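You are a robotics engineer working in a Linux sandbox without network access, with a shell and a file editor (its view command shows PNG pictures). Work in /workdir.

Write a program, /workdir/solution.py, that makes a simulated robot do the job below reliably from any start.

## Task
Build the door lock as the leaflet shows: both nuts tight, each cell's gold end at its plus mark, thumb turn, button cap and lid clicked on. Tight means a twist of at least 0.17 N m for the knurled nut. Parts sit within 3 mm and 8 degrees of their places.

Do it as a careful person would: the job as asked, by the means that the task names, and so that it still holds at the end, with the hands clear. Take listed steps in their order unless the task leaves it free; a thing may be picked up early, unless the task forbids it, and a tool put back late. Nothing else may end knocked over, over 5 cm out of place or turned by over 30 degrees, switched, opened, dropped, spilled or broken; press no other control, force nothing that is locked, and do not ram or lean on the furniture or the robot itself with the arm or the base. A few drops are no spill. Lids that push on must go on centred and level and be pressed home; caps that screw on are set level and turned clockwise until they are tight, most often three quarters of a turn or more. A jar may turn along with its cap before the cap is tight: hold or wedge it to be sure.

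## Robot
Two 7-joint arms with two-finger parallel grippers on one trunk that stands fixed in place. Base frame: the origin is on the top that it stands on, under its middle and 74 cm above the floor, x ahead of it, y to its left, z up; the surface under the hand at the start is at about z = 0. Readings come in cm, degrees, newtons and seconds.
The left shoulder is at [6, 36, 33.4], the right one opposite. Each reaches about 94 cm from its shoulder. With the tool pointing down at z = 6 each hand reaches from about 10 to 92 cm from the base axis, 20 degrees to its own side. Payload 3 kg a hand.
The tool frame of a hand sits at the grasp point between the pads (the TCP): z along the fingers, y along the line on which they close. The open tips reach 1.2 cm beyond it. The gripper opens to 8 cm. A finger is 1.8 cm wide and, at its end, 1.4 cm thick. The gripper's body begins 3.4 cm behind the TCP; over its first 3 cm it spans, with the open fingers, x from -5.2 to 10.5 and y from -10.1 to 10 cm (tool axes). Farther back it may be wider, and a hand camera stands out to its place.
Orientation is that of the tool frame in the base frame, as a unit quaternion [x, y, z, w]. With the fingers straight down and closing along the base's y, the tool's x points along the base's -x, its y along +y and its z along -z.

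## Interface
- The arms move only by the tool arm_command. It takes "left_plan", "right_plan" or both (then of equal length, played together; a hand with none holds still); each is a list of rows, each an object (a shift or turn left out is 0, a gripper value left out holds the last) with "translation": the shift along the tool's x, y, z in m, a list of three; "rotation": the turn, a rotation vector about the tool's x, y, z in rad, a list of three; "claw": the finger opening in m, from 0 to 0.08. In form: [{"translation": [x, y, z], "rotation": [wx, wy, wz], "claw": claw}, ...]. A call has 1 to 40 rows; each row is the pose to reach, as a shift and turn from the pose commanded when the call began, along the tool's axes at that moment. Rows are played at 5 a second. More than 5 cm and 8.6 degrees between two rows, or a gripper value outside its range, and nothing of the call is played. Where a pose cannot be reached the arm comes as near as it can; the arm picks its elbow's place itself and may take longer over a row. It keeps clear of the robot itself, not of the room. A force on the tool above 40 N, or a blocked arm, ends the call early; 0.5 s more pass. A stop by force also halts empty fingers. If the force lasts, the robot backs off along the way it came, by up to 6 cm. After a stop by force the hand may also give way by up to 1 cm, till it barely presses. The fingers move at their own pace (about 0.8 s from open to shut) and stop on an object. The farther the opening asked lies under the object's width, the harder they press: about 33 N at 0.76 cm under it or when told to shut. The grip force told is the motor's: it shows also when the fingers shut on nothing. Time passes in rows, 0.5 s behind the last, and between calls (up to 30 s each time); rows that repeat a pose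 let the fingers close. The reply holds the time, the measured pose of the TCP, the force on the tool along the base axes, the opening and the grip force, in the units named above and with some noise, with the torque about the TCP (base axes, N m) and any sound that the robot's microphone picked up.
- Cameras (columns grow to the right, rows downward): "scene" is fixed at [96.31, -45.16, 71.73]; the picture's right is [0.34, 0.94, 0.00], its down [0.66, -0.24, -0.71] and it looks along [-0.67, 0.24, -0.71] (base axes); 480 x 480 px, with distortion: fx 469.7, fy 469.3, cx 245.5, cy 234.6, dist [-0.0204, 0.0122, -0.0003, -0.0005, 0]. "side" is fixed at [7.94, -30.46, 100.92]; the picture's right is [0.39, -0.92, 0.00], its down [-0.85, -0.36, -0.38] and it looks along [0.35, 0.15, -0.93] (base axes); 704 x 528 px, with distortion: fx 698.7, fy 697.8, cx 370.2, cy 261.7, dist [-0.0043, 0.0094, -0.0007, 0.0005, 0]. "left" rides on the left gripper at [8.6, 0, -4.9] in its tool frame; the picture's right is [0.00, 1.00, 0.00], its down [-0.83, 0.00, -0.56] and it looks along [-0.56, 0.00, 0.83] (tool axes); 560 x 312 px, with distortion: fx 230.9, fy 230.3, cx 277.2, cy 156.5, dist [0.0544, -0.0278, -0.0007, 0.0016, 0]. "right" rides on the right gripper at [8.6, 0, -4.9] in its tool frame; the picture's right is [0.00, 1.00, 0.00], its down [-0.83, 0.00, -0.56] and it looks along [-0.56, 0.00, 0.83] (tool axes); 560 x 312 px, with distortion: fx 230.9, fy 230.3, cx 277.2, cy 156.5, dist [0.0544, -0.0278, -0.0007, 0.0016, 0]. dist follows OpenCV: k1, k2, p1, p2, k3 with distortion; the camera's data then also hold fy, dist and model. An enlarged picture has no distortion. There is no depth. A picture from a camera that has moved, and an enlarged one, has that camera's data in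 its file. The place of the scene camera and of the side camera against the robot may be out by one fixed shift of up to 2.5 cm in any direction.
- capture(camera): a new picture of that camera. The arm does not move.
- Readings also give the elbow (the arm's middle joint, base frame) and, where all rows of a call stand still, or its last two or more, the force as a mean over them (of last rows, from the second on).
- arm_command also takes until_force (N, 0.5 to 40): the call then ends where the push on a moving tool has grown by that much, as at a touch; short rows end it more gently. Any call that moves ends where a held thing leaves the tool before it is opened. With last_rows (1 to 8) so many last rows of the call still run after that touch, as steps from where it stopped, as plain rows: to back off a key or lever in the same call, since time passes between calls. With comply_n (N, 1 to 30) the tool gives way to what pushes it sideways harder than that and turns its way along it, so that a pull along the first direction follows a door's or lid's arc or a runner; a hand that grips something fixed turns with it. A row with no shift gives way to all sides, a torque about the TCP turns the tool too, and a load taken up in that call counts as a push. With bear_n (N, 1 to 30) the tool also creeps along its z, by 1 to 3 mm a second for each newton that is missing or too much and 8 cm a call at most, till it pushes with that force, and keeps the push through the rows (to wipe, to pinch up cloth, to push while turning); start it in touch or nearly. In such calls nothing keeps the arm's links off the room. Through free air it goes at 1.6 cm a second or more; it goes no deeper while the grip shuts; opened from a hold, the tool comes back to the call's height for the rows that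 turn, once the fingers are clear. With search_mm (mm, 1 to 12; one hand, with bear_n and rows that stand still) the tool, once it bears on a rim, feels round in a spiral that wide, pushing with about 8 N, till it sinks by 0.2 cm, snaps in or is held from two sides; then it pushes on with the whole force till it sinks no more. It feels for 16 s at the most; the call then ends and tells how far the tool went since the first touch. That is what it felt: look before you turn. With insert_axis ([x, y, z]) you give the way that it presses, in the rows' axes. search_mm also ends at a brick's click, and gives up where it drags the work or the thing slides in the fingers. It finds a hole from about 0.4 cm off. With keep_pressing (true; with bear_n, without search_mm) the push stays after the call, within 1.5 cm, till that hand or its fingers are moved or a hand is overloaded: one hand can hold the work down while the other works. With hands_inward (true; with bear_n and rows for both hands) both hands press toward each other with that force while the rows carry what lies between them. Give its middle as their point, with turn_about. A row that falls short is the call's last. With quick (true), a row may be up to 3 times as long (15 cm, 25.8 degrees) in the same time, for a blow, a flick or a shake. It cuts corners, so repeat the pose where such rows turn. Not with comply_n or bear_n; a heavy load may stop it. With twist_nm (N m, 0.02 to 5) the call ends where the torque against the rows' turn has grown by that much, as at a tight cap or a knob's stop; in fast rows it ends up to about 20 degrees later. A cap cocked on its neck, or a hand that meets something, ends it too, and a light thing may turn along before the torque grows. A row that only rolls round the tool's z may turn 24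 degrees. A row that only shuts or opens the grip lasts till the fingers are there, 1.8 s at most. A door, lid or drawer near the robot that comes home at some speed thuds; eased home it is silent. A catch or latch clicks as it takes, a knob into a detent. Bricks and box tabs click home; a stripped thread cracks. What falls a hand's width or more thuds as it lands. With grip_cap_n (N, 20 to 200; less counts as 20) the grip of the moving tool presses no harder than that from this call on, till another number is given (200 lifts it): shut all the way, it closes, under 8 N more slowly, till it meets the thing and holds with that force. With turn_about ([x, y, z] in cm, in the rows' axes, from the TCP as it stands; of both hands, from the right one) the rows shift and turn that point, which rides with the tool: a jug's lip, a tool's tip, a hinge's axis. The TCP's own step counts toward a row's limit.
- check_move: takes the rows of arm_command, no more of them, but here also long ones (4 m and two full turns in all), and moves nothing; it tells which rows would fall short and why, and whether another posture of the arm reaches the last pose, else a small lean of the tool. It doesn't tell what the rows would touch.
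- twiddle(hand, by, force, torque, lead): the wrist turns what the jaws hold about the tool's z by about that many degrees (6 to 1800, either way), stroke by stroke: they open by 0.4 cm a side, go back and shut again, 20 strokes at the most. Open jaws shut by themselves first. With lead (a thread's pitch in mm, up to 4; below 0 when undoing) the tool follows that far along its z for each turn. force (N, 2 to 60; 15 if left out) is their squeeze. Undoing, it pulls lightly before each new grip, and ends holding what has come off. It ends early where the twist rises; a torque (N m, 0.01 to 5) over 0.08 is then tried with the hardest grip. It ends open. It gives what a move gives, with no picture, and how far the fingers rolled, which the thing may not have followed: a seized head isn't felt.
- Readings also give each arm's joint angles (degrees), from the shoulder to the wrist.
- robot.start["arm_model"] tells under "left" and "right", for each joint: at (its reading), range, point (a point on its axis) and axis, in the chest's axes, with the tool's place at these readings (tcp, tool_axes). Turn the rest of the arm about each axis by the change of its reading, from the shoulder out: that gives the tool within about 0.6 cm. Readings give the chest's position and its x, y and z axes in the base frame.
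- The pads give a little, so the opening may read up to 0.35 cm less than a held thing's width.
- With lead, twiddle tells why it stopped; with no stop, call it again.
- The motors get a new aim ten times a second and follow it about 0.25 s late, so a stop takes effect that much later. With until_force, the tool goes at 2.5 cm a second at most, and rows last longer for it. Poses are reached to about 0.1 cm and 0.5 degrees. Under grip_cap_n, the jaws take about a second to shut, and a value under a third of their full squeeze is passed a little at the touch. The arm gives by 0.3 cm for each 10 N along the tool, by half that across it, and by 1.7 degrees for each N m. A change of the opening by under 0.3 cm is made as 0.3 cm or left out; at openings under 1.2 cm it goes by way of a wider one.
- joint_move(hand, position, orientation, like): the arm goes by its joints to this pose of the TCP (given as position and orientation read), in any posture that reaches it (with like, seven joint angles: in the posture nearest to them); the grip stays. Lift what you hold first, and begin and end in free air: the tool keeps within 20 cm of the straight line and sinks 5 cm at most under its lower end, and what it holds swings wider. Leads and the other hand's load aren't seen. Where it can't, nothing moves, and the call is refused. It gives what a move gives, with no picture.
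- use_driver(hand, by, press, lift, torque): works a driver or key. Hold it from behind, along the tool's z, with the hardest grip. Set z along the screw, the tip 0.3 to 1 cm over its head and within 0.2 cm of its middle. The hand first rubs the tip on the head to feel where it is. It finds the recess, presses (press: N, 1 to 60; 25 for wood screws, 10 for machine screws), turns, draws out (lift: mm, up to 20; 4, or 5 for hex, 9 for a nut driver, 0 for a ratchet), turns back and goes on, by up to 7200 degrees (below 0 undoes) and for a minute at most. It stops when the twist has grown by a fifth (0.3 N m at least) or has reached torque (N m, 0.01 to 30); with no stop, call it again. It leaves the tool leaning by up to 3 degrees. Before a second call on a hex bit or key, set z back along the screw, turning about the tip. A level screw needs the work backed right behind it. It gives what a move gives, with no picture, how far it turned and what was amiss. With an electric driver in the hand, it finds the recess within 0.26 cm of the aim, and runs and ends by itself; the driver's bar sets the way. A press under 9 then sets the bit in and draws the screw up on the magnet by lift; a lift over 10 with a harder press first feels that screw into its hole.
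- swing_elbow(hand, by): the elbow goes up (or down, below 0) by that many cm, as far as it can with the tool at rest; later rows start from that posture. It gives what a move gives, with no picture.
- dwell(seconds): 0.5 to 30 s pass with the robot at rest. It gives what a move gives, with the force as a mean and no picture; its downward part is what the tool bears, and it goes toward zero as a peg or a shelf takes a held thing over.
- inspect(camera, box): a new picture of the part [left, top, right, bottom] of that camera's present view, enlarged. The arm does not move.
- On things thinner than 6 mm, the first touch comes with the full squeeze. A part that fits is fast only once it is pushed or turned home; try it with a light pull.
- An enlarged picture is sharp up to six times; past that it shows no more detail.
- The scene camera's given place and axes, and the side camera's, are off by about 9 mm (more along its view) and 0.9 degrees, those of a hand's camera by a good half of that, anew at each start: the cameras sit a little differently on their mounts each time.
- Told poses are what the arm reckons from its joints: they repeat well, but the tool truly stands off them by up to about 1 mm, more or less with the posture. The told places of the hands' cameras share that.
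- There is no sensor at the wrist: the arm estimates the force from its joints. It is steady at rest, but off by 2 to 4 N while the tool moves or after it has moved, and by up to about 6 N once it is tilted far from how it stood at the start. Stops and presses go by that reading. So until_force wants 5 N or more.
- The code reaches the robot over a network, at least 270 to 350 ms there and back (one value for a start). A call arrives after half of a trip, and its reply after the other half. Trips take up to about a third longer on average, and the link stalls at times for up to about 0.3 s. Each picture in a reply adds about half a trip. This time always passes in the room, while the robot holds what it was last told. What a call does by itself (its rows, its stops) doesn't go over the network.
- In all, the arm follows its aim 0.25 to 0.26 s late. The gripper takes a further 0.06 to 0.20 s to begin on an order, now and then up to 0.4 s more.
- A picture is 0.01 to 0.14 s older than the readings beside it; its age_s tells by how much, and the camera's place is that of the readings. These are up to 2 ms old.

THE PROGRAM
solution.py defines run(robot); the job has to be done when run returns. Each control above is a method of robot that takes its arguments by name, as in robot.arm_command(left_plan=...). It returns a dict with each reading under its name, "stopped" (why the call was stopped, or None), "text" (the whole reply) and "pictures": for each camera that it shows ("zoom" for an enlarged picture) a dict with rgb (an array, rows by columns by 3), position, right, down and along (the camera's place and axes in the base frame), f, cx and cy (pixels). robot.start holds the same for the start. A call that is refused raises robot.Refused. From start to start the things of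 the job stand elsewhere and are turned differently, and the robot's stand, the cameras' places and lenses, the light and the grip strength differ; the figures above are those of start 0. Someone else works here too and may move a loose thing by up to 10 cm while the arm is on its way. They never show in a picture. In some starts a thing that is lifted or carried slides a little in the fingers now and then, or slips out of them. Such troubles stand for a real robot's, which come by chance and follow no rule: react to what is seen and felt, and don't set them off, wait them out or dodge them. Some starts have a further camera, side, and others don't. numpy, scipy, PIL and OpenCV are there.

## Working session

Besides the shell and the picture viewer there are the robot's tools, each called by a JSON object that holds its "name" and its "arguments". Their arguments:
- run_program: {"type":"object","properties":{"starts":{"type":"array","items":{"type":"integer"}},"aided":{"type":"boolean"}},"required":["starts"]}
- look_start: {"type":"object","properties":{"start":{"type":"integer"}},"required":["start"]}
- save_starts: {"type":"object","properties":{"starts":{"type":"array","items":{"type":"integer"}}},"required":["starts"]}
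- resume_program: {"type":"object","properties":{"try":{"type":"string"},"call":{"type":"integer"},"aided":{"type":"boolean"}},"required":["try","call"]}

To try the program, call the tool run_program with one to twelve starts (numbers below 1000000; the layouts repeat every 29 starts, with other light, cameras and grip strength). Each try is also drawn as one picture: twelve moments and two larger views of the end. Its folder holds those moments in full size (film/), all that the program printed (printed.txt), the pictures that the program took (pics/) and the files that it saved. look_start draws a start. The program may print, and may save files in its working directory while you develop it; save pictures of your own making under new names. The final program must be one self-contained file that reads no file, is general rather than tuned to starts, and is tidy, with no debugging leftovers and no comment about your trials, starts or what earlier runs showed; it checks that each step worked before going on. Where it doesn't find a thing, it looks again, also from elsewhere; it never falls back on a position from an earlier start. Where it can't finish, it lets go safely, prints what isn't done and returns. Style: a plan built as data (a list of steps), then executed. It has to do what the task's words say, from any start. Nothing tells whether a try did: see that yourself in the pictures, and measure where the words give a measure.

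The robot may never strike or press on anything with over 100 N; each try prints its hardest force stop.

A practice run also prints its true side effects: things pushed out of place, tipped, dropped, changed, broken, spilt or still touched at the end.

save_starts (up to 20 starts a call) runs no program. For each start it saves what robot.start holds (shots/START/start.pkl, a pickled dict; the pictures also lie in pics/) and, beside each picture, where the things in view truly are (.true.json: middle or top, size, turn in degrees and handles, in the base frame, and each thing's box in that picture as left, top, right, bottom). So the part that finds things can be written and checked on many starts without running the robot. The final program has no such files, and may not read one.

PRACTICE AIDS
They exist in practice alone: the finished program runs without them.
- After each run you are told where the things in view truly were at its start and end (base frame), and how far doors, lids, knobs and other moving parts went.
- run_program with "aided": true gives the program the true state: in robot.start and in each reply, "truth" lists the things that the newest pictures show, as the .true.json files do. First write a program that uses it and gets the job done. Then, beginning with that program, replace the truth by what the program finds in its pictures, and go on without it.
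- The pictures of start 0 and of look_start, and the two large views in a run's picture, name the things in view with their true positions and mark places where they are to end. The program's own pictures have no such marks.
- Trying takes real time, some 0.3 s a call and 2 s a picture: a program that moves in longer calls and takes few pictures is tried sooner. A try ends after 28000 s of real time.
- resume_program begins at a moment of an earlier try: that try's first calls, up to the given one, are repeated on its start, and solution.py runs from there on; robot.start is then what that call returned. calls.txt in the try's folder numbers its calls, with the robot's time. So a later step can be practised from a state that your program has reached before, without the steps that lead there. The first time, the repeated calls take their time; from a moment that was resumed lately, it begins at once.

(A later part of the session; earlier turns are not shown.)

```bash
cd /workdir && cat src/g_carry.py src/i_steps.py src/j_work.py
```

```text
# ---------------------------------------------------------------- choosing hand, grip and posture

@dataclass
class Reach:
    """How a hand comes down to a part that stands, or is to stand, at `part`."""
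    cost: float
    part: np.ndarray
    above: np.ndarray
    opening: float


@dataclass
class Carry:
    """One way to take a thing up and set it down. `hold` is the tool's pose in the thing's frame."""
    cost: float
    hand: str
    thing: Thing
    hold: np.ndarray
    width: float
    take: Reach
    put: Reach


def raised(T, height=CARRY_HEIGHT):
    """The tool drawn back along its own axis to this height."""
    return T @ shift(z=(height - T[2, 3]) / T[2, 2])


def holding(grip, yaw, lean=0.0, aside=0.0):
    """The tool's pose in a part's frame."""
    lift = max(0, 0.25 + 0.9 * np.sin(np.radians(abs(lean))) - grip.tips[2])
    return pose(grip.tips, yaw) @ tool_at((aside, 0, lift), 0, lean) @ shift(z=-TIP)


def hand_gap(tool, boxes, points):
    """The least gap between the hand's boxes and the points or the table."""
    local = apply(inv(tool), points)
    local = local[(np.abs(local) < 13).all(1)]
    out = np.maximum(boxes[:, None, 0] - local, local - boxes[:, None, 1])
    lowest = tool[2, 3] + np.minimum(boxes[:, 0] * tool[2, :3], boxes[:, 1] * tool[2, :3]).sum(1).min()
    return min((norm(out.clip(0)) + out.max(-1).clip(None, 0)).min(initial=9), 3 * lowest)


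class Planner:
    def __init__(self, room, bench):
        self.room, self.bench = room, bench

    def descent(self, hand, tool):
        """The cost of the best way straight down to a tool pose, and the posture from which it starts."""
        best = np.inf, None
        if len(self.room.choices(hand, tool)[0]):
            choices, costs = self.room.choices(hand, raised(tool))
            for q, cost in zip(choices[:18:3], costs[:18:3]):
                if cost < best[0] - 1:
                    best = min(best, (self.room.strain(hand, follow(hand, q, tool, 3)).max(), q), key=lambda b: b[0])
        return best

    def reach(self, hand, thing, at, hold, width, spares):
        """The best Reach to a thing at a pose, among the turns in which the thing looks the same."""
        points = self.bench.skin(at[:3, 3], 12, [thing])
        best = Reach(np.inf, at, None, 0)
        for yaw in np.arange(0, 360, thing.kind.period):
            part = at @ pose(yaw=yaw)
            gaps = [hand_gap(part @ hold, hand_boxes(width + spare, width), points) for spare in spares]
            spare, gap = next(((s, g) for s, g in zip(spares, gaps) if g > 0.4), (spares[-1], gaps[-1]))
            crowding = 0.6 / gap + (spare < spares[0]) if gap > 0.03 else np.inf
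            if crowding + 2 < best.cost:
                cost, above = self.descent(hand, part @ hold)
                if cost + crowding < best.cost:
                    best = Reach(cost + crowding, part, above, width + spare)
        return best

    def takes(self, thing, grips, slants=((0, 0),), at=None):
        """Every way to take a thing up, where it is or `at` another pose, as Carry with no place to go."""
        found = []
        for hand, grip, (lean, aside) in itertools.product(HANDS, grips, slants):
            for yaw in grip.yaws:
                hold = holding(grip, yaw, lean, aside)
                take = self.reach(hand, thing, thing.at if at is None else at, hold, grip.width, (1.8, 1.2, 0.7))
                if take.cost < np.inf:
                    found.append(Carry(take.cost + abs(lean) / 8 + 4 * abs(aside), hand, thing, hold, grip.width, take, None))
        return sorted(found, key=lambda carry: carry.cost)

    def deliver(self, takes, goal):
        """The best of these ways to take a thing that also sets it down at the goal."""
        best = None
        for take in takes:
            if best is None or take.cost + 2 < best.cost:
                put = self.reach(take.hand, take.thing, goal, take.hold, take.width, (0.9, 0.5))
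                if take.cost + put.cost < (np.inf if best is None else best.cost):
                    best = replace(take, cost=take.cost + put.cost, put=put)
        return best

    def direct(self, thing, seat, at=None):
        return self.deliver(self.takes(thing, thing.kind.grips[:1], at=at), seat)

    def free_spots(self, thing):
        """Clear places on the table near the base, the best for both hands first."""
        base = self.bench.first(BASE).at
        spots = apply(base, list(itertools.product(range(-42, 43, 3), range(-15, 19, 3), [0])))
        others = self.bench.skin(base[:3, 3], 70, [thing])
        clear = cdist(spots[:, :2], others[::3, :2]).min(1) - thing.kind.radius
        awkward = sum(np.abs(norm((spots - s)[:, :2]) - 50) for s in SHOULDER.values()) / 6 - np.minimum(clear, 6)
        chosen = []
        for k in np.argsort(awkward):
            if clear[k] > 2 and all(norm(spots[k] - spot) > 7 for spot in chosen):
                chosen.append(spots[k])
        return chosen

    def relay(self, thing, seat):
        """A Carry to a free place from which the thing can be taken to its seat."""
        if not any(self.reach(hand, thing, seat, holding(thing.kind.grips[0], yaw), thing.kind.grips[0].width, (0.5,)).cost < np.inf
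                   for hand in HANDS for yaw in thing.kind.grips[0].yaws):
            return None
        for aside, lean in itertools.product((0, 0.45), (0, 15, 30, 45)):
            takes = self.takes(thing, thing.kind.grips, set(itertools.product((lean, -lean), (aside, -aside))))[:6]
            best = None
            for count, spot in enumerate(self.free_spots(thing)[:12] if takes else []):
                for yaw in np.arange(0, thing.kind.period, 45):
                    there = pose(spot, yaw + yaw_of(seat))
                    first = self.deliver(takes, there)
                    if first and (best is None or first.cost + 6 < best.cost):
                        second = self.direct(thing, seat, there)
                        if second and (best is None or first.cost + second.take.cost < best.cost):
                            best = replace(first, cost=first.cost + second.take.cost)
                if best and best.cost < 16 + 3 * count:
                    break
            if best:
                return best
        return None


# ---------------------------------------------------------------- the leaflet's steps

@dataclass
class Step:
    """A part and its seat in the base's frame.

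    The part meets its guides `entry` above the seat and is let go `stop` above it. `finish` is what makes it fast.
    """
    kind: Kind
    seat: np.ndarray
    entry: float
    finish: str = ''
    stop: float = 0.0


COVER_SEAT = shift(4.3, 0, DECK)
COVER_TOP = DECK + 3.4


def leaflet_steps(plus_ends):
    """The plan, for a holder with its plus marks at these ends (1 or -1 along y)."""
    return [*(Step(CELL, pose((x, 0, DECK), 90 - 90 * end), 1.0, 'press', 0.5) for x, end in zip(SLOTS, plus_ends)),
            Step(BUZZER, shift(*RING, DECK), 0.4),
            Step(BOLT, shift(BOLT_PIN[0] + 2.14, BOLT_PIN[1], DECK), 1.05),
            Step(BOARD, shift(1.3, -3.22, 2.12), 0.75),
            Step(MOTOR, shift(*CRADLE, DECK), 0.4),
            Step(LARGE_GEAR, shift(*SPINDLE, 2.12), 4.55),
            Step(SMALL_GEAR, shift(*POST, 2.12), 1.75),
            Step(COVER, COVER_SEAT, 5.1),
            *(Step(NUT, shift(*stud, COVER_TOP), 0.9, 'screw', 0.6) for stud in STUDS),
            Step(CAP, COVER_SEAT @ shift(*STEM, 3.4), 0.65, 'press'),
            Step(TURN, shift(*SPINDLE, DECK + 4.5), 0.6, 'press'),
            Step(LID, shift(-6.3, 0, DECK), 3.4, 'press')]


# ---------------------------------------------------------------- handling the parts

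ON_TABLE = (0.6, 0.6, 0.02, 0.05, 0.05, 6)
IN_HAND = (0.08, 0.03, 0.05, 0.4, 1.0, 0.5)
BASE_PLAY = (0.15, 0.15, 0.08, 0.1, 0.1, 0.2)


class Builder:
    def __init__(self, robot):
        self.room, self.bench = Room(), Bench()
        self.link = Link(robot, self.room)
        self.arms = {hand: Arm(hand, self.link, self.room) for hand in HANDS}
        self.planner = Planner(self.room, self.bench)

    @property
    def base(self):
        return self.bench.first(BASE)

    # -- moving

    def rise(self, arm):
        if arm.tool[2, 3] < CARRY_HEIGHT - 1:
            arm.line(raised(shift(*arm.bias) @ arm.aim))

    def park(self, arm):
        if np.abs(arm.q - self.room.parked[arm.name]).max() > 5:
            self.rise(arm)
            arm.travel(self.room.parked[arm.name])

    def go(self, arm, posture):
        self.park(self.arms[OTHER[arm.name]])
        self.rise(arm)
        arm.travel(posture)

    def go_look(self, hands, point, distances, leans=(30, 15)):
        """Brings a hand's camera over a point."""
        options = []
        for hand, distance, lean, yaw in itertools.product(hands, distances, leans, range(0, 360, 45)):
            tool = tool_at((0, 0, 0), yaw + yaw_of(self.base.at), lean)
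            tool = shift(*(point - apply(tool @ MOUNT, [0, 0, distance]))) @ tool
            q, cost = self.room.choices(hand, tool)
            if len(q):
                options.append((cost[0] + (yaw % 180 > 0) + (30 - lean) / 10, hand, q[0]))
        if not options:
            raise Trouble('no hand can look there')
        _, hand, q = min(options, key=lambda option: option[0])
        self.go(self.arms[hand], q)
        return self.arms[hand]

    # -- measuring

    def hiding(self, arm, thing, extra=()):
        return [*self.bench.solids(thing.xy, thing.kind.radius + 10, [thing]),
                *placed(finger_solids(arm.width), arm.tool), *extra]

    def calibrate(self, arm):
        """Finds how the camera sits on the hand, from the fingers and the level base, and where the base is."""
        self.go_look([arm.name], self.base.at[:3, 3], (23, 27))
        arm.grip(7)
        whole = arm.picture()
        arm.mount, _ = mount_by_fingers(whole, arm.width)
        score, base = max(spot(whole, BASE, self.base.xy, 7, yaws=yaw_of(self.base.at) + np.array([-5, 0, 5])),
                          key=lambda hit: hit[0], default=(0, None))
        if score < 0.4:
            raise Trouble('the base is not in view')
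        base, _ = fit([(whole, [])], BASE.solids, base, (1, 1, 0.3, 1, 1, 3), 0.8)
        pictures = [arm.close_up(apply(base, [(x * side, y, 2) for x in (0, 11) for y in (-6, 6)])) for side in (-1, 1)]
        marks = arm.close_up(apply(arm.tool, np.vstack([m.points for m in finger_marks(arm.width)])))
        for _ in range(3):
            arm.mount, fingers = mount_by_fingers(marks, arm.width, arm.mount)
            for picture in (whole, *pictures):
                picture.at = picture.told @ arm.mount
            base, found = fit([(p, []) for p in (whole, *pictures)], BASE.solids, base, (1, 1, 1, 2, 2, 3))
            arm.mount = mount_by_base(whole, base)
        trace('calibrated', arm.name, untwist(arm.mount), base[:3, 3], yaw_of(base), fingers, found)
        self.base.at = pose((*base[:2, 3], 0), yaw_of(base))

    def measure(self, arm, picture, thing, reach):
        thing.at, found = fit([(picture, self.hiding(arm, thing))], thing.kind.solids, thing.at, ON_TABLE, reach)
        trace('measure', thing.kind.name, thing.at[:3, 3], yaw_of(thing.at), found)
        return found

    # -- taking and putting

    def take(self, carry):
        """Takes the thing up, and tells its pose in the tool's frame."""
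        arm, thing = self.arms[carry.hand], carry.thing
        self.go(arm, carry.take.above)
        arm.grip(carry.take.opening)
        thing.at = carry.take.part
        self.measure(arm, arm.picture(), thing, 0.6)
        tool = thing.at @ carry.hold
        arm.line(raised(tool, max(thing.kind.height + TIP + 1, tool[2, 3] + 2.5)))
        self.measure(arm, arm.close_up(thing.points), thing, 0.25)
        tool = thing.at @ carry.hold
        if arm.line(tool, 0.8, until_force=12):
            raise Trouble(f'the hand met something over the {thing.kind.name}')
        trace('at grasp', untwist(inv(tool) @ arm.tool))
        held = inv(arm.tool) @ thing.at
        width = arm.grip(0)
        trace('grip', width, carry.width, arm.reading('grip_force'))
        if not -0.45 < width - carry.width < 0.3:
            raise Trouble(f'the {thing.kind.name} is not between the fingers')
        planned = inv(carry.hold)
        held = shift(*(held - planned)[:3, 3] * [1, 0, 1]) @ planned
        arm.load = max(EMPTY_HAND, norm(apply(held, thing.kind.points)).max() + 1)
        self.rise(arm)
        return held

    def in_hand(self, arm, picture, kind, held):
        solids = placed(kind.solids, held)
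        views = [(picture, placed(finger_solids(arm.width), arm.tool))]
        seen, found = fit(views, solids, arm.tool, IN_HAND, 0.2)
        loose, found2 = fit(views, solids, arm.tool, (0.5, 0.05, 0.5, 1, 10, 1), 0.5)
        trace('in hand', untwist(inv(arm.tool) @ seen), found, untwist(inv(arm.tool) @ loose), found2)
        return inv(arm.tool) @ seen @ held

    def let_go(self, arm, carry, held):
        carry.thing.at = arm.tool @ held
        arm.grip(carry.put.opening)
        arm.load = EMPTY_HAND

    def set_down(self, carry, held):
        arm, goal = self.arms[carry.hand], carry.put.part
        arm.travel(carry.put.above)
        arm.line(shift(z=0.8) @ goal @ inv(held))
        arm.line(shift(z=-0.03) @ goal @ inv(held), 0.2, until_force=8)
        self.let_go(arm, carry, held)
        carry.thing.at = goal
        self.rise(arm)

    def insert(self, carry, held, step):
        arm, thing = self.arms[carry.hand], carry.thing
        host = self.bench.first(COVER) if step.kind is CAP else self.base
        seat = inv(self.base.at @ (COVER_SEAT if step.kind is CAP else np.eye(4))) @ carry.put.part
        arm.travel(carry.put.above)
        hover = shift(z=step.entry - step.stop + 1.3) @ host.at @ seat @ inv(held)
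        arm.line(hover @ shift(x=-max(0.0, 2.5 * (step.kind.radius - 3.5))) if step.kind.radius > 4 else hover)
        thing.at = arm.tool @ held
        around = apply(host.at @ seat, np.vstack([circle(0, 0, z, step.kind.radius + 2.5) for z in (-1, 0.5)]))
        picture = arm.close_up(np.vstack([around, thing.points]))
        held = self.in_hand(arm, picture, step.kind, held)
        thing.at = arm.tool @ held
        there, found = fit([(picture, self.hiding(arm, host, thing.solids))], host.kind.solids, host.at, BASE_PLAY, 0.25)
        trace('host', untwist(inv(host.at) @ there), found)
        goal = pose((there @ seat)[:3, 3], yaw_of(there @ seat)) @ inv(held)
        if step.kind.radius > 4:
            arm.line(shift(z=step.entry - step.stop + 1.3) @ goal)
        arm.line(shift(z=step.entry - step.stop + 0.25) @ goal, 0.3)
        trace('over seat', (arm.tool - goal)[:3, 3], arm.reading('force'))
        stopped = arm.line(shift(z=-0.1) @ goal, 0.15, until_force=8)
        trace('down', stopped, (arm.tool - goal)[:3, 3], arm.reading('force'), said(self.link))
        if arm.tool[2, 3] - goal[2, 3] > 0.15:
            arm.play([{}] * 3, bear_n=10, search_mm=3)
            arm.aim = arm.at
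            trace('searched', (arm.tool - goal)[:3, 3], arm.reading('force'), said(self.link))
        if step.finish == 'screw':
            self.screw(arm, goal)
        self.let_go(arm, carry, held)
        thing.at, thing.fitted = shift(z=-step.stop) @ host.at @ seat, True
        if step.finish == 'press':
            self.press(arm, thing)
        arm.line(raised(shift(*arm.bias) @ arm.aim, 12))
        seen, found = fit([(arm.close_up(thing.points), self.hiding(arm, thing))], thing.kind.solids, thing.at,
                          (0.3, 0.3, 0.3, 3, 3, 3), 0.3)
        trace('seated', untwist(inv(thing.at) @ seen), found)
        if step.kind is COVER:
            thing.at = pose((*seen[:2, 3], thing.at[2, 3]), yaw_of(seen))

    def press(self, arm, thing):
        top = shift(z=thing.kind.height + TIP) @ thing.at
        tool = shift(*(top - arm.tool)[:3, 3]) @ shift(*arm.bias) @ arm.aim
        arm.line(shift(z=1.2) @ tool)
        arm.grip(0)
        arm.line(shift(z=-0.2) @ tool, 0.2, until_force=8)
        trace('touch', (arm.tool - tool)[:3, 3], arm.reading('force'), said(self.link))
        arm.play([{}] * 8, bear_n=30)
        arm.aim = arm.at
        trace('pressed', (arm.tool - tool)[:3, 3], arm.reading('force'), said(self.link))

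    def screw(self, arm, goal):
        for _ in range(3):
            self.link.call('twiddle', hand=arm.name, by=720, force=30, torque=0.22, lead=1.0)
            arm.aim = arm.at
            trace('twiddle', (arm.tool - goal)[:3, 3], arm.reading('force'), arm.q, said(self.link))
            break

    def do(self, step):
        seat = self.base.at @ step.seat @ shift(z=step.stop)
        while True:
            things = self.bench.loose(step.kind)
            carries = [c for c in (self.planner.direct(t, seat) for t in things) if c]
            if carries:
                carry = min(carries, key=lambda c: c.cost)
                trace('==', step.kind.name, carry.hand, carry.cost, self.link.readings['t'])
                return self.insert(carry, self.take(carry), step)
            carry = next((c for c in (self.planner.relay(t, seat) for t in things) if c), None)
            if not carry:
                raise Trouble(f'no hand can reach the {step.kind.name}')
            trace('== relay', step.kind.name, carry.hand, carry.cost, self.link.readings['t'])
            self.set_down(carry, self.take(carry))
```

```bash
cd /workdir && cat exp/dev.py exp/t3.py lib.py show.py; cat t_plan.py; ls runs runs/009_start16; cat t_spot2.py
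```

```text
import pickle, time as _time, traceback
LOG=[]; NOTE=['']; CALLS=[0]
def said(link): return ' | '.join(l for l in link.readings['text'].split('\n') if not l.startswith(('t:','left_','right_','chest','left joints','right joints')))[:400]
def _f(a):
    if isinstance(a,np.ndarray): return '['+' '.join(f'{x:.2f}' for x in a.ravel())+']'
    return f'{a:.2f}' if isinstance(a,(float,np.floating)) else str(a)
def trace(*a): print(f'{CALLS[0]}:',*map(_f,a)); NOTE[0]=a[0]
_call=Link.call
def _logged(self,control,**k):
    CALLS[0]+=1; r=_call(self,control,**k)
    for c,p in r.get('pictures',{}).items():
        LOG.append(dict(call=CALLS[0],cam=k.get('camera'),box=k.get('box'),pic=dict(p,rgb=cv2.imencode('.png',p['rgb'])[1]),read={a:b for a,b in self.readings.items() if a not in('pictures','arm_model')},state=STATE()))
    return r
Link.call=_logged
B=[None]
def STATE():
    b=B[0]
    return b and dict(things=[(t.kind.name,t.at.copy(),t.fitted) for t in b.bench.things],mount={h:a.mount.copy() for h,a in b.arms.items()})
def save(): pickle.dump(LOG,open('log.pkl','wb'))
_KIND={'dead bolt':BOLT,'round buzzer':BUZZER,'worm motor':MOTOR,'large gear':LARGE_GEAR,'small gear':SMALL_GEAR,'circuit board':BOARD,'lock cover':COVER,'teal cell':CELL,'knurled nut':NUT,'thumb turn':TURN,'red button cap':CAP,'battery lid':LID}
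def truth_things(robot):
    out={}
    for t in robot.start['truth']:
        if t['name'] in _KIND:
            k=_KIND[t['name']]; z=t['centre'][2]-t['size'][2]/2; T=pose((*t['centre'][:2],z if z>.12 else 0),t['yaw'])
            out[tuple(t['centre'])]=Thing(k,T@shift(-1.12) if k is MOTOR else T)
    return list(out.values())

def run(robot):
    b=B[0]=Builder(robot)
    pics=[Picture(p) for c,p in robot.start['pictures'].items() if c in('side','scene')]
    s,P=max((h for p in pics for h in spot(p,BASE,(33,0),45)),key=lambda h:h[0]); trace('base',s,P[:3,3],yaw_of(P))
    b.bench.things=[Thing(BASE,P,True)]+truth_things(robot); print(len(b.bench.things))
    b.room.furnish(P,P@shift(2.3,24))
    try:
        for h in HANDS: b.calibrate(b.arms[h])
        b.room.furnish(b.base.at,b.base.at@shift(2.3,25.7))
        for st in leaflet_steps((1,-1,1,-1)):
            try: b.do(st)
            except Trouble as e:
                trace('TROUBLE',e); break
        for a in b.arms.values(): b.rise(a)
    except Exception: traceback.print_exc(file=__import__('sys').stdout)
    save()
import glob,pickle,sys,json,time
for _f in sorted(glob.glob('/workdir/src/?_*.py')): exec(compile(open(_f).read(),_f,'exec'))
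from montage import montage
from truth import things as _things
KIND={'dead bolt':BOLT,'round buzzer':BUZZER,'worm motor':MOTOR,'large gear':LARGE_GEAR,'small gear':SMALL_GEAR,'circuit board':BOARD,'lock cover':COVER,'teal cell':CELL,'knurled nut':NUT,'thumb turn':TURN,'red button cap':CAP,'battery lid':LID}
def true_pose(t):
    k=KIND[t['name']]; T=pose((*t['centre'][:2],t['centre'][2]-t['size'][2]/2 if t['centre'][2]-t['size'][2]/2>.12 else 0),t['yaw'])
    return T@shift(-1.22+.1) if k is MOTOR else T
def true_things(s):
    th=_things(s); th=th.values() if isinstance(th,dict) else th
    return [(KIND[t['name']],true_pose(t)) for t in th if t['name'] in KIND]
def start(s): return pickle.load(open(f'/workdir/shots/{s}/start.pkl','rb'))
def overlay(pic,solids,T,hiding=(),k=1,gain=.7,im=None,colour=(255,0,255)):
    if im is None: im=cv2.resize((255*(pic.rgb[...,::-1]/255.)**gain).astype('u1'),None,fx=k,fy=k,interpolation=cv2.INTER_CUBIC)
    P,n=outline(pic,solids,T,hiding)
    for p in pic.project(apply(T,P)): cv2.circle(im,(int(((p[0]+.5)*k-.5)*16),int(((p[1]+.5)*k-.5)*16)),9,colour,-1,cv2.LINE_AA,4)
    return im
KINDS={k.name:k for k in (BASE,CELL,BUZZER,BOLT,BOARD,MOTOR,LARGE_GEAR,SMALL_GEAR,COVER,NUT,CAP,TURN,LID,RACK,LEAFLET)}
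def load(run):
    L=pickle.load(open(glob.glob(f'/workdir/runs/{run:03d}_*/log.pkl' if isinstance(run,int) else f'/workdir/runs/{run}/log.pkl')[0],'rb')); out={}
    for e in L: out[e['call']]=e
    return out
def pic(e,mount=None):
    p=Picture(dict(e['pic'],rgb=cv2.imdecode(e['pic']['rgb'],1)))
    if e['cam'] in HANDS: p.tool=p.told@inv(MOUNT); p.tool[:3,3]=e['read'][e['cam']+'_position']; p.at=p.tool@MOUNT@(e['state']['mount'][e['cam']] if mount is None else mount); p.opening=e['read'][e['cam']+'_gripper_width']
    return p
def state(e): return [Thing(KINDS[n],T,f) for n,T,f in e['state']['things']]
def draw(e,k=1,mount=None):
    p=pic(e,mount); th=[t for t in state(e) if t.kind is not LEAFLET]; im=None; F=placed(finger_solids(p.opening),p.tool) if e['cam'] in HANDS else []
    for t in th: im=overlay(p,t.kind.solids,t.at,[s for u in th if u is not t and norm(u.xy-t.xy)<20 for s in u.solids]+F,k,im=im)
    return overlay(p,finger_marks(p.opening),p.tool,(),k,im=im,colour=(0,255,255)) if F else im
from lib import *
# show.py run cols scale calls...   (negative call: no overlay)
L=load(int(sys.argv[1]) if sys.argv[1].isdigit() else sys.argv[1]); cs=[int(c) for c in sys.argv[4:]]; k=float(sys.argv[3])
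montage([draw(L[c],k) if c>0 else cv2.resize(pic(L[-c]).rgb[...,::-1],None,fx=k,fy=k,interpolation=cv2.INTER_CUBIC) for c in cs],'view/a.png',int(sys.argv[2]),1,[str(c) for c in cs])
from lib import *
P=pickle.load(open('plates.pkl','rb'))
def world(s):
    B=pose(P[s][:3,3],round(yaw_of(P[s])/45)*45)
    room=Room(); d=start(s)
    for h in HANDS: room.posture[h]=np.array(d[h+'_joint angles'])*SENSE[h]
    room.furnish(B,B@shift(2.3,25.7))
    bench=Bench(); bench.things=[Thing(BASE,B,True)]+[Thing(k,T) for k,T in true_things(s)]
    return B,room,bench
if __name__=='__main__':
  for s in map(int,sys.argv[1:]):
    t=time.time(); B,room,bench=world(s); pl=Planner(room,bench)
    print(s,B[:2,3].round(),yaw_of(B).round(),[tool_pose(h,q)[:3,3].round().tolist() for h,q in room.parked.items()],round(time.time()-t,1),end=': ')
    for st in leaflet_steps((1,-1,1,-1)):
        L=bench.loose(st.kind)
        if not L: print(st.kind.name,'?',end=', '); continue
        cs=[c for c in (pl.direct(t,B@st.seat@shift(z=st.stop)) for t in L) if c]
        if cs:
            c=min(cs,key=lambda c:c.cost); print(f'{st.kind.name[:5]} {c.hand[0]} {c.take.cost:.0f}+{c.put.cost:.0f}',end=', '); th=c.thing
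        else:
            th=L[0]; t1=time.time(); c=pl.relay(th,B@st.seat@shift(z=st.stop))
            print(st.kind.name.upper(),apply(inv(B),th.at[:3,3])[:2].round(),c and f'{c.hand[0]} {c.cost:.0f} w{c.width} lean{np.degrees(np.arccos(-c.hold[2,2])):.0f} {time.time()-t1:.0f}s',end=', ')
        th.at=B@st.seat; th.fitted=True
    print(round(time.time()-t,1))
runs:
003_start6
004_start6
005_start1
006_start1
007_start1
008_start1
009_start16

runs/009_start16:
calls.txt
film
film.png
log.pkl
pics
printed.txt
solution.py
from lib import *
from colours import truecam
P=pickle.load(open('plates.pkl','rb')); res={}
for s in range(0,40):
    line=f'{s:2d} '; t0=time.time(); B=pose(P[s][:3,3],round(yaw_of(P[s])/45)*45)
    for c in('scene','side'):
        p,th=truecam(s,c)
        if p is None: continue
        r=spot(p,LEAFLET,apply(B,[0,30,0]),25,yaws=yaw_of(B)+np.arange(-20,21,10))
        line+=f'{c[:2]} '+(f'{r[0][0]:.2f}/{r[1][0] if len(r)>1 else 0:.2f} {untwist(inv(B)@r[0][1])[[0,1,5]].round(1)} | ' if r else 'none | ')
        if c=='side':
            for k in KIND.values():
                tr=[true_pose(t) for t in th if KIND[t['name']] is k]
                for sc,T in spot(p,k,B[:3,3],48,count=4 if k is CELL else 2 if k is NUT else 1):
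                    d=[(norm(T[:2,3]-t[:2,3]),abs(wrap(yaw_of(T)-yaw_of(t),k.period))) for t in tr] or [(9,0)]
                    res.setdefault(k.name,[]).append((sc,*min(d),s))
    if s<22: print(line,round(time.time()-t0,1))
for n,a in res.items():
    a=np.array(a); ok=a[:,1]<1.2
    print(f'{n:11s} true {ok.sum()}',np.percentile(a[ok,0],[0,5,20,50]).round(2),'err',np.percentile(a[ok,1],[50,95]).round(2),np.percentile(a[ok,2],[50,90,100]).round(),'false',np.sort(a[~ok,0])[::-1][:5].round(2))
```

View /workdir/start0/pics/000_scene.png

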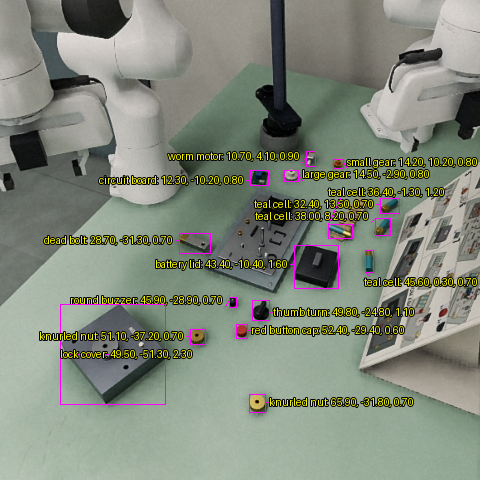

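```bash
cd /workdir && cat runs/009_start16/printed.txt | cut -c1-260; ls view | head -50
```

```text
0: base 0.84 [39.27 22.24 0.00] -134.92
17
13: calibrated left [-0.24 0.07 1.24 -0.30 0.18 0.04] [40.17 25.29 -0.06] -134.80 0.77 0.80
29: calibrated right [-0.50 0.03 -0.65 -0.21 0.18 0.18] [39.98 25.25 0.00] -134.86 0.67 0.92
29: == cell left 19.06 52.90
42: measure cell [68.45 24.65 -0.00] 173.29 0.62
44: measure cell [68.27 24.66 -0.01] 172.84 0.84
45: at grasp [-0.01 0.01 0.01 0.24 0.21 -0.05]
46: grip 4.90 5.00 [37.90]
50: in hand [0.02 0.03 0.10 -0.23 0.01 0.01] 0.68 [-0.17 -0.01 0.33 0.33 -5.84 0.35] 0.92
50: host [-0.19 0.05 -0.08 0.01 -0.03 0.01] 0.75
51: over seat [0.01 -0.02 0.71] [0.20 -1.80 -1.00]
52: down stopped in row 6 (left hand): the force on the tool changed by as much as was asked; the commanded pose now lies on the row's line, as far along as the tool got [0.06 0.01 0.15] [0.60 -1.70 -0.10] stopped in row 6 (left hand): the force on the tool ch
53: searched [0.06 -0.07 0.18] [2.30 -2.40 -0.10] the left tool went since the first touch: [-0.01, -0.06, 0.0] | stops so far: 1, the hardest at 40 N | stopped in row 3 (left hand): the force on the tool passed its limit at 40 N (the readings are from after t
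57: touch [0.02 -0.03 0.53] [2.70 -0.90 1.00] stops so far: 1, the hardest at 40 N | stopped in row 7 (left hand): the force on the tool changed by as much as was asked; the commanded pose now lies on the row's line, as far along as the tool got
58: pressed [0.02 -0.08 -0.01] [-5.40 -3.00 30.50] stops so far: 1, the hardest at 40 N
60: seated [0.88 0.11 1.49 0.05 1.37 0.05] 0.80
60: == relay cell right 13.01 128.10
76: measure cell [61.45 17.69 -0.00] 13.54 0.92
78: measure cell [61.46 17.70 -0.01] 12.67 0.85
79: at grasp [0.02 -0.03 0.08 -0.16 -0.02 -0.15]
80: grip 1.28 1.40 [37.50]
87: == cell right 15.72 184.90
90: measure cell [31.75 -4.35 -0.00] 45.36 0.95
92: measure cell [31.69 -4.43 -0.01] 45.27 0.89
93: at grasp [-0.04 -0.01 -0.02 -0.26 0.02 0.09]
94: grip 4.90 5.00 [38.20]
99: in hand [-0.06 -0.00 0.06 0.17 -0.02 -0.12] 0.98 [-0.12 0.02 0.12 0.19 -0.86 -0.20] 1.00
99: host [0.04 0.05 -0.01 0.01 0.01 -0.02] 0.77
100: over seat [0.04 0.03 0.74] [-0.30 -1.20 1.60]
101: down None [0.04 0.03 0.16] [0.50 -0.90 4.10] stops so far: 1, the hardest at 40 N
102: searched [-0.15 0.09 0.17] [0.30 -2.10 0.70] the right tool went since the first touch: [-0.21, 0.06, 0.0] | stops so far: 1, the hardest at 40 N | stopped in row 3 (right hand): it sank and bears again, or is held from two sides; the commanded pose is no
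106: touch [0.06 0.02 0.36] [-0.60 0.20 0.10] stops so far: 1, the hardest at 40 N | stopped in row 7 (right hand): the force on the tool changed by as much as was asked; the commanded pose now lies on the row's line, as far along as the tool got
107: pressed [0.09 0.09 0.05] [-8.20 -15.10 29.90] stops so far: 1, the hardest at 40 N
109: seated [-0.01 0.14 -0.03 0.84 -0.05 0.84] 0.99
109: == relay cell right 10.67 227.40
113: measure cell [57.10 15.68 -0.00] 37.72 0.85
115: measure cell [57.07 15.67 -0.01] 37.29 0.88
116: at grasp [-0.02 -0.02 -0.02 -0.10 -0.21 -0.25]
117: grip 1.28 1.40 [38.60]
124: == cell right 15.64 255.20
127: measure cell [31.48 -4.63 -0.00] -135.04 0.92
129: measure cell [31.51 -4.56 -0.01] -134.90 0.89
130: at grasp [0.02 0.00 0.03 0.11 0.04 0.08]
131: grip 4.90 5.00 [37.30]
136: in hand [-0.04 -0.03 0.06 0.13 -0.01 -0.05] 0.99 [-0.10 -0.01 0.11 0.19 -0.77 -0.27] 0.98
136: host [0.07 0.05 -0.03 -0.01 0.00 -0.05] 0.74
137: over seat [0.04 -0.01 0.72] [-0.10 -1.50 0.70]
138: down None [0.05 0.09 0.20] [-1.90 -3.30 5.20] stops so far: 1, the hardest at 40 N
139: searched [-0.09 0.14 0.23] [-0.10 -2.50 0.00] the right tool went since the first touch: [-0.16, 0.04, 0.01] | stops so far: 1, the hardest at 40 N | stopped in row 3 (right hand): it sank and bears again, or is held from two sides; the commanded pose is 
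143: touch [-0.02 0.02 0.28] [-0.80 -0.60 1.20] stops so far: 1, the hardest at 40 N | stopped in row 8 (right hand): the force on the tool changed by as much as was asked; the commanded pose now lies on the row's line, as far along as the tool got
144: pressed [0.12 0.14 0.05] [-7.50 -13.00 31.10] stops so far: 1, the hardest at 40 N
146: seated [0.15 -0.01 -0.20 1.86 0.50 2.01] 0.78
146: == relay cell right 8.06 297.60
151: measure cell [51.60 20.42 0.50] -130.66 0.50
153: measure cell [51.60 20.30 0.50] -125.93 0.87
154: at grasp [0.03 -0.05 -0.12 0.11 -0.04 -0.18]
155: grip 1.28 1.40 [37.80]
162: == cell right 15.58 327.40
166: measure cell [31.59 -4.46 -0.00] 46.45 0.92
168: measure cell [31.50 -4.48 -0.02] 45.27 0.89
169: at grasp [-0.02 0.02 0.04 -0.06 -0.15 -0.27]
170: grip 4.90 5.00 [37.80]
175: in hand [0.03 -0.02 -0.01 0.16 -0.07 -0.00] 0.96 [0.01 -0.03 -0.03 0.35 1.86 0.34] 0.95
175: host [0.05 0.03 -0.00 0.05 0.01 -0.05] 0.80
176: over seat [0.02 -0.01 0.75] [-1.00 -2.20 0.30]
177: down None [0.04 0.06 0.33] [0.40 -1.60 7.10] stops so far: 1, the hardest at 40 N
178: searched [-0.16 -0.00 0.31] [2.00 -8.40 11.10] the right tool went since the first touch: [-0.24, -0.07, 0.0] | stops so far: 1, the hardest at 40 N
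182: touch [-0.22 0.21 0.34] [-0.60 -0.80 1.20] stops so far: 1, the hardest at 40 N | stopped in row 6 (right hand): the force on the tool changed by as much as was asked; the commanded pose now lies on the row's line, as far along as the tool got
183: pressed [-0.19 0.26 0.09] [-8.30 -16.20 32.40] stops so far: 1, the hardest at 40 N
185: seated [-0.02 0.02 -0.02 1.57 -0.09 1.37] 0.97
185: == buzzer right 9.08 379.90
190: measure buzzer [44.04 15.68 -0.00] 119.79 1.00
192: measure buzzer [44.04 15.65 -0.01] 122.36 0.98
193: at grasp [-0.01 -0.07 -0.06 0.05 0.10 0.00]
194: grip 1.28 1.40 [38.20]
198: in hand [-0.05 -0.01 0.02 0.05 -0.04 -0.00] 0.82 [-0.23 0.01 0.09 0.11 2.80 -0.00] 0.91
198: host [0.06 -0.00 -0.06 0.00 0.00 0.00] 0.91
199: over seat [-0.05 -0.05 0.66] [0.50 -2.00 1.40]
200: down None [-0.04 0.04 -0.01] [-0.40 -2.60 1.60] stops so far: 1, the hardest at 40 N
203: seated [-0.04 0.01 -0.06 -0.10 1.64 -0.03] 0.96
203: == bolt right 11.63 408.70
208: measure bolt [22.53 16.78 -0.00] 92.49 0.88
210: measure bolt [22.50 16.81 -0.01] 93.09 0.87
211: at grasp [-0.02 -0.07 -0.00 0.24 -0.07 0.01]
212: grip 1.94 2.00 [38.20]
216: in hand [0.00 -0.00 0.05 -0.03 0.02 0.28] 0.91 [-0.05 -0.00 0.09 -0.27 -0.32 0.34] 0.92
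216: host [0.07 0.02 -0.02 0.02 0.03 -0.07] 0.82
217: over seat [0.04 0.02 1.28] [0.00 -1.40 0.10]
218: down stopped in row 6 (right hand): the force on the tool changed by as much as was asked; the commanded pose now lies on the row's line, as far along as the tool got [-0.00 -0.00 0.98] [-0.70 -1.90 -1.30] stops so far: 1, the hardest at 40 N | stopped in
219: searched [-0.01 -0.09 0.00] [-0.40 -0.60 0.00] the right tool went since the first touch: [-0.02, -0.1, 0.0] | stops so far: 1, the hardest at 40 N | stopped in row 3 (right hand): it sank and bears again, or is held from two sides; the commanded pose is 
222: seated [0.20 0.07 -0.19 -0.46 -0.42 -0.31] 0.98
222: == board left 10.33 442.50
235: measure board [67.30 48.25 -0.01] -144.96 0.87
237: measure board [67.22 48.16 -0.02] -146.35 0.66
238: at grasp [-0.00 -0.01 0.02 -0.07 0.21 -0.32]
239: grip 1.30 1.40 [38.30]
244: in hand [0.03 0.00 0.03 -0.01 -0.21 0.05] 0.27 [-0.14 0.01 0.47 0.17 -0.69 -0.16] 0.94
244: host [-0.18 0.06 -0.13 -0.01 0.02 0.05] 0.70
245: over seat [0.00 -0.02 0.99] [1.50 -1.90 -0.30]
246: down stopped in row 7 (left hand): the force on the tool changed by as much as was asked; the commanded pose now lies on the row's line, as far along as the tool got [-0.02 -0.02 0.37] [0.10 -2.70 -1.00] stops so far: 1, the hardest at 40 N | stopped in r
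247: searched [-0.14 -0.04 0.31] [-0.50 -1.30 -0.30] the left tool went since the first touch: [-0.13, -0.02, -0.03] | stops so far: 1, the hardest at 40 N | stopped in row 3 (left hand): it sank and bears again, or is held from two sides; the commanded pose i
250: seated [-0.20 0.06 -0.13 0.16 0.37 0.50] 0.99
250: == motor left 9.27 499.60
254: measure motor [39.40 51.53 -0.00] -19.63 0.71
256: measure motor [39.10 51.58 -0.01] -19.32 0.74
257: at grasp [-0.06 0.03 -0.04 0.09 -0.13 0.26]
258: grip 1.71 1.80 [38.40]
262: in hand [-0.02 -0.00 0.01 0.03 0.23 0.02] 0.66 [-0.29 0.01 0.16 0.03 -0.58 0.20] 0.87
262: host [-0.06 0.07 0.08 0.00 -0.01 0.05] 0.34
263: over seat [-0.05 -0.04 0.63] [0.70 -0.90 0.60]
264: down stopped in row 6 (left hand): the force on the tool changed by as much as was asked; the commanded pose now lies on the row's line, as far along as the tool got [0.06 0.02 0.25] [-0.40 -1.30 -0.10] stops so far: 1, the hardest at 40 N | stopped in ro
265: searched [0.31 0.21 -0.13] [0.70 -1.20 -0.80] the left tool went since the first touch: [0.25, 0.2, -0.39] | stops so far: 1, the hardest at 40 N | stopped in row 3 (left hand): it sank and bears again, or is held from two sides; the commanded pose is now
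268: seated [-0.11 0.17 -0.21 0.33 -1.26 -0.35] 0.96
268: == large gear left 7.41 534.50
272: measure large gear [65.51 33.10 0.00] -75.36 0.61
274: measure large gear [65.40 33.30 -0.01] -75.04 0.63
275: at grasp [0.01 -0.05 0.00 -0.14 -0.18 0.00]
276: grip 1.48 1.70 [37.80]
280: in hand [0.07 -0.02 0.07 0.09 1.35 -0.00] 0.71 [0.20 -0.02 -0.01 0.32 2.42 0.01] 0.71
280: host [-0.20 0.13 -0.05 0.01 0.02 0.04] 0.65
281: over seat [0.03 -0.01 4.76] [1.50 0.40 -0.70]
282: down stopped in row 3 (left hand): the force on the tool changed by as much as was asked; the commanded pose now lies on the row's line, as far along as the tool got [0.03 -0.01 4.62] [1.80 1.30 -0.60] stops so far: 1, the hardest at 40 N | stopped in row
283: searched [-0.27 0.07 0.13] [-0.30 0.20 -1.50] the left tool went since the first touch: [-0.31, 0.11, -4.51] | stops so far: 1, the hardest at 40 N | stopped in row 3 (left hand): it sank and bears again, or is held from two sides; the commanded pose is n
286: seated [0.19 0.11 0.09 -0.08 -2.44 0.77] 0.68
286: == small gear left 8.97 566.20
290: measure small gear [55.09 35.77 0.00] -66.44 0.65
292: measure small gear [54.96 35.93 -0.01] -65.00 0.85
293: at grasp [-0.01 0.04 -0.03 -0.04 0.16 -0.01]
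294: grip 1.19 1.30 [37.50]
298: in hand [0.06 -0.01 0.08 0.01 0.99 0.00] 0.67 [-0.21 0.00 0.23 0.06 0.07 -0.01] 0.81
298: host [-0.17 0.12 -0.12 0.01 0.01 -0.01] 0.71
299: over seat [-0.01 0.04 1.96] [1.20 -1.20 -0.90]
300: down stopped in row 5 (left hand): the force on the tool changed by as much as was asked; the commanded pose now lies on the row's line, as far along as the tool got [0.00 0.01 1.84] [0.40 0.20 -2.00] stops so far: 1, the hardest at 40 N | stopped in row 
301: searched [-0.03 0.22 0.13] [0.10 0.20 0.30] the left tool went since the first touch: [-0.02, 0.21, -1.7] | stops so far: 1, the hardest at 40 N | stopped in row 3 (left hand): it sank and bears again, or is held from two sides; the commanded pose is now 
304: seated [0.07 0.25 -0.09 0.21 -0.47 0.34] 0.91
304: == cover left 8.77 595.00
308: measure cover [16.10 -6.57 -0.02] 40.91 0.55
310: measure cover [15.98 -6.52 -0.02] 40.14 0.37
311: at grasp [-0.02 -0.01 0.02 0.13 -0.11 -0.19]
312: grip 3.68 4.20 [38.40]
312: TROUBLE the cover is not between the fingers
a.png
b.png
c.png
```

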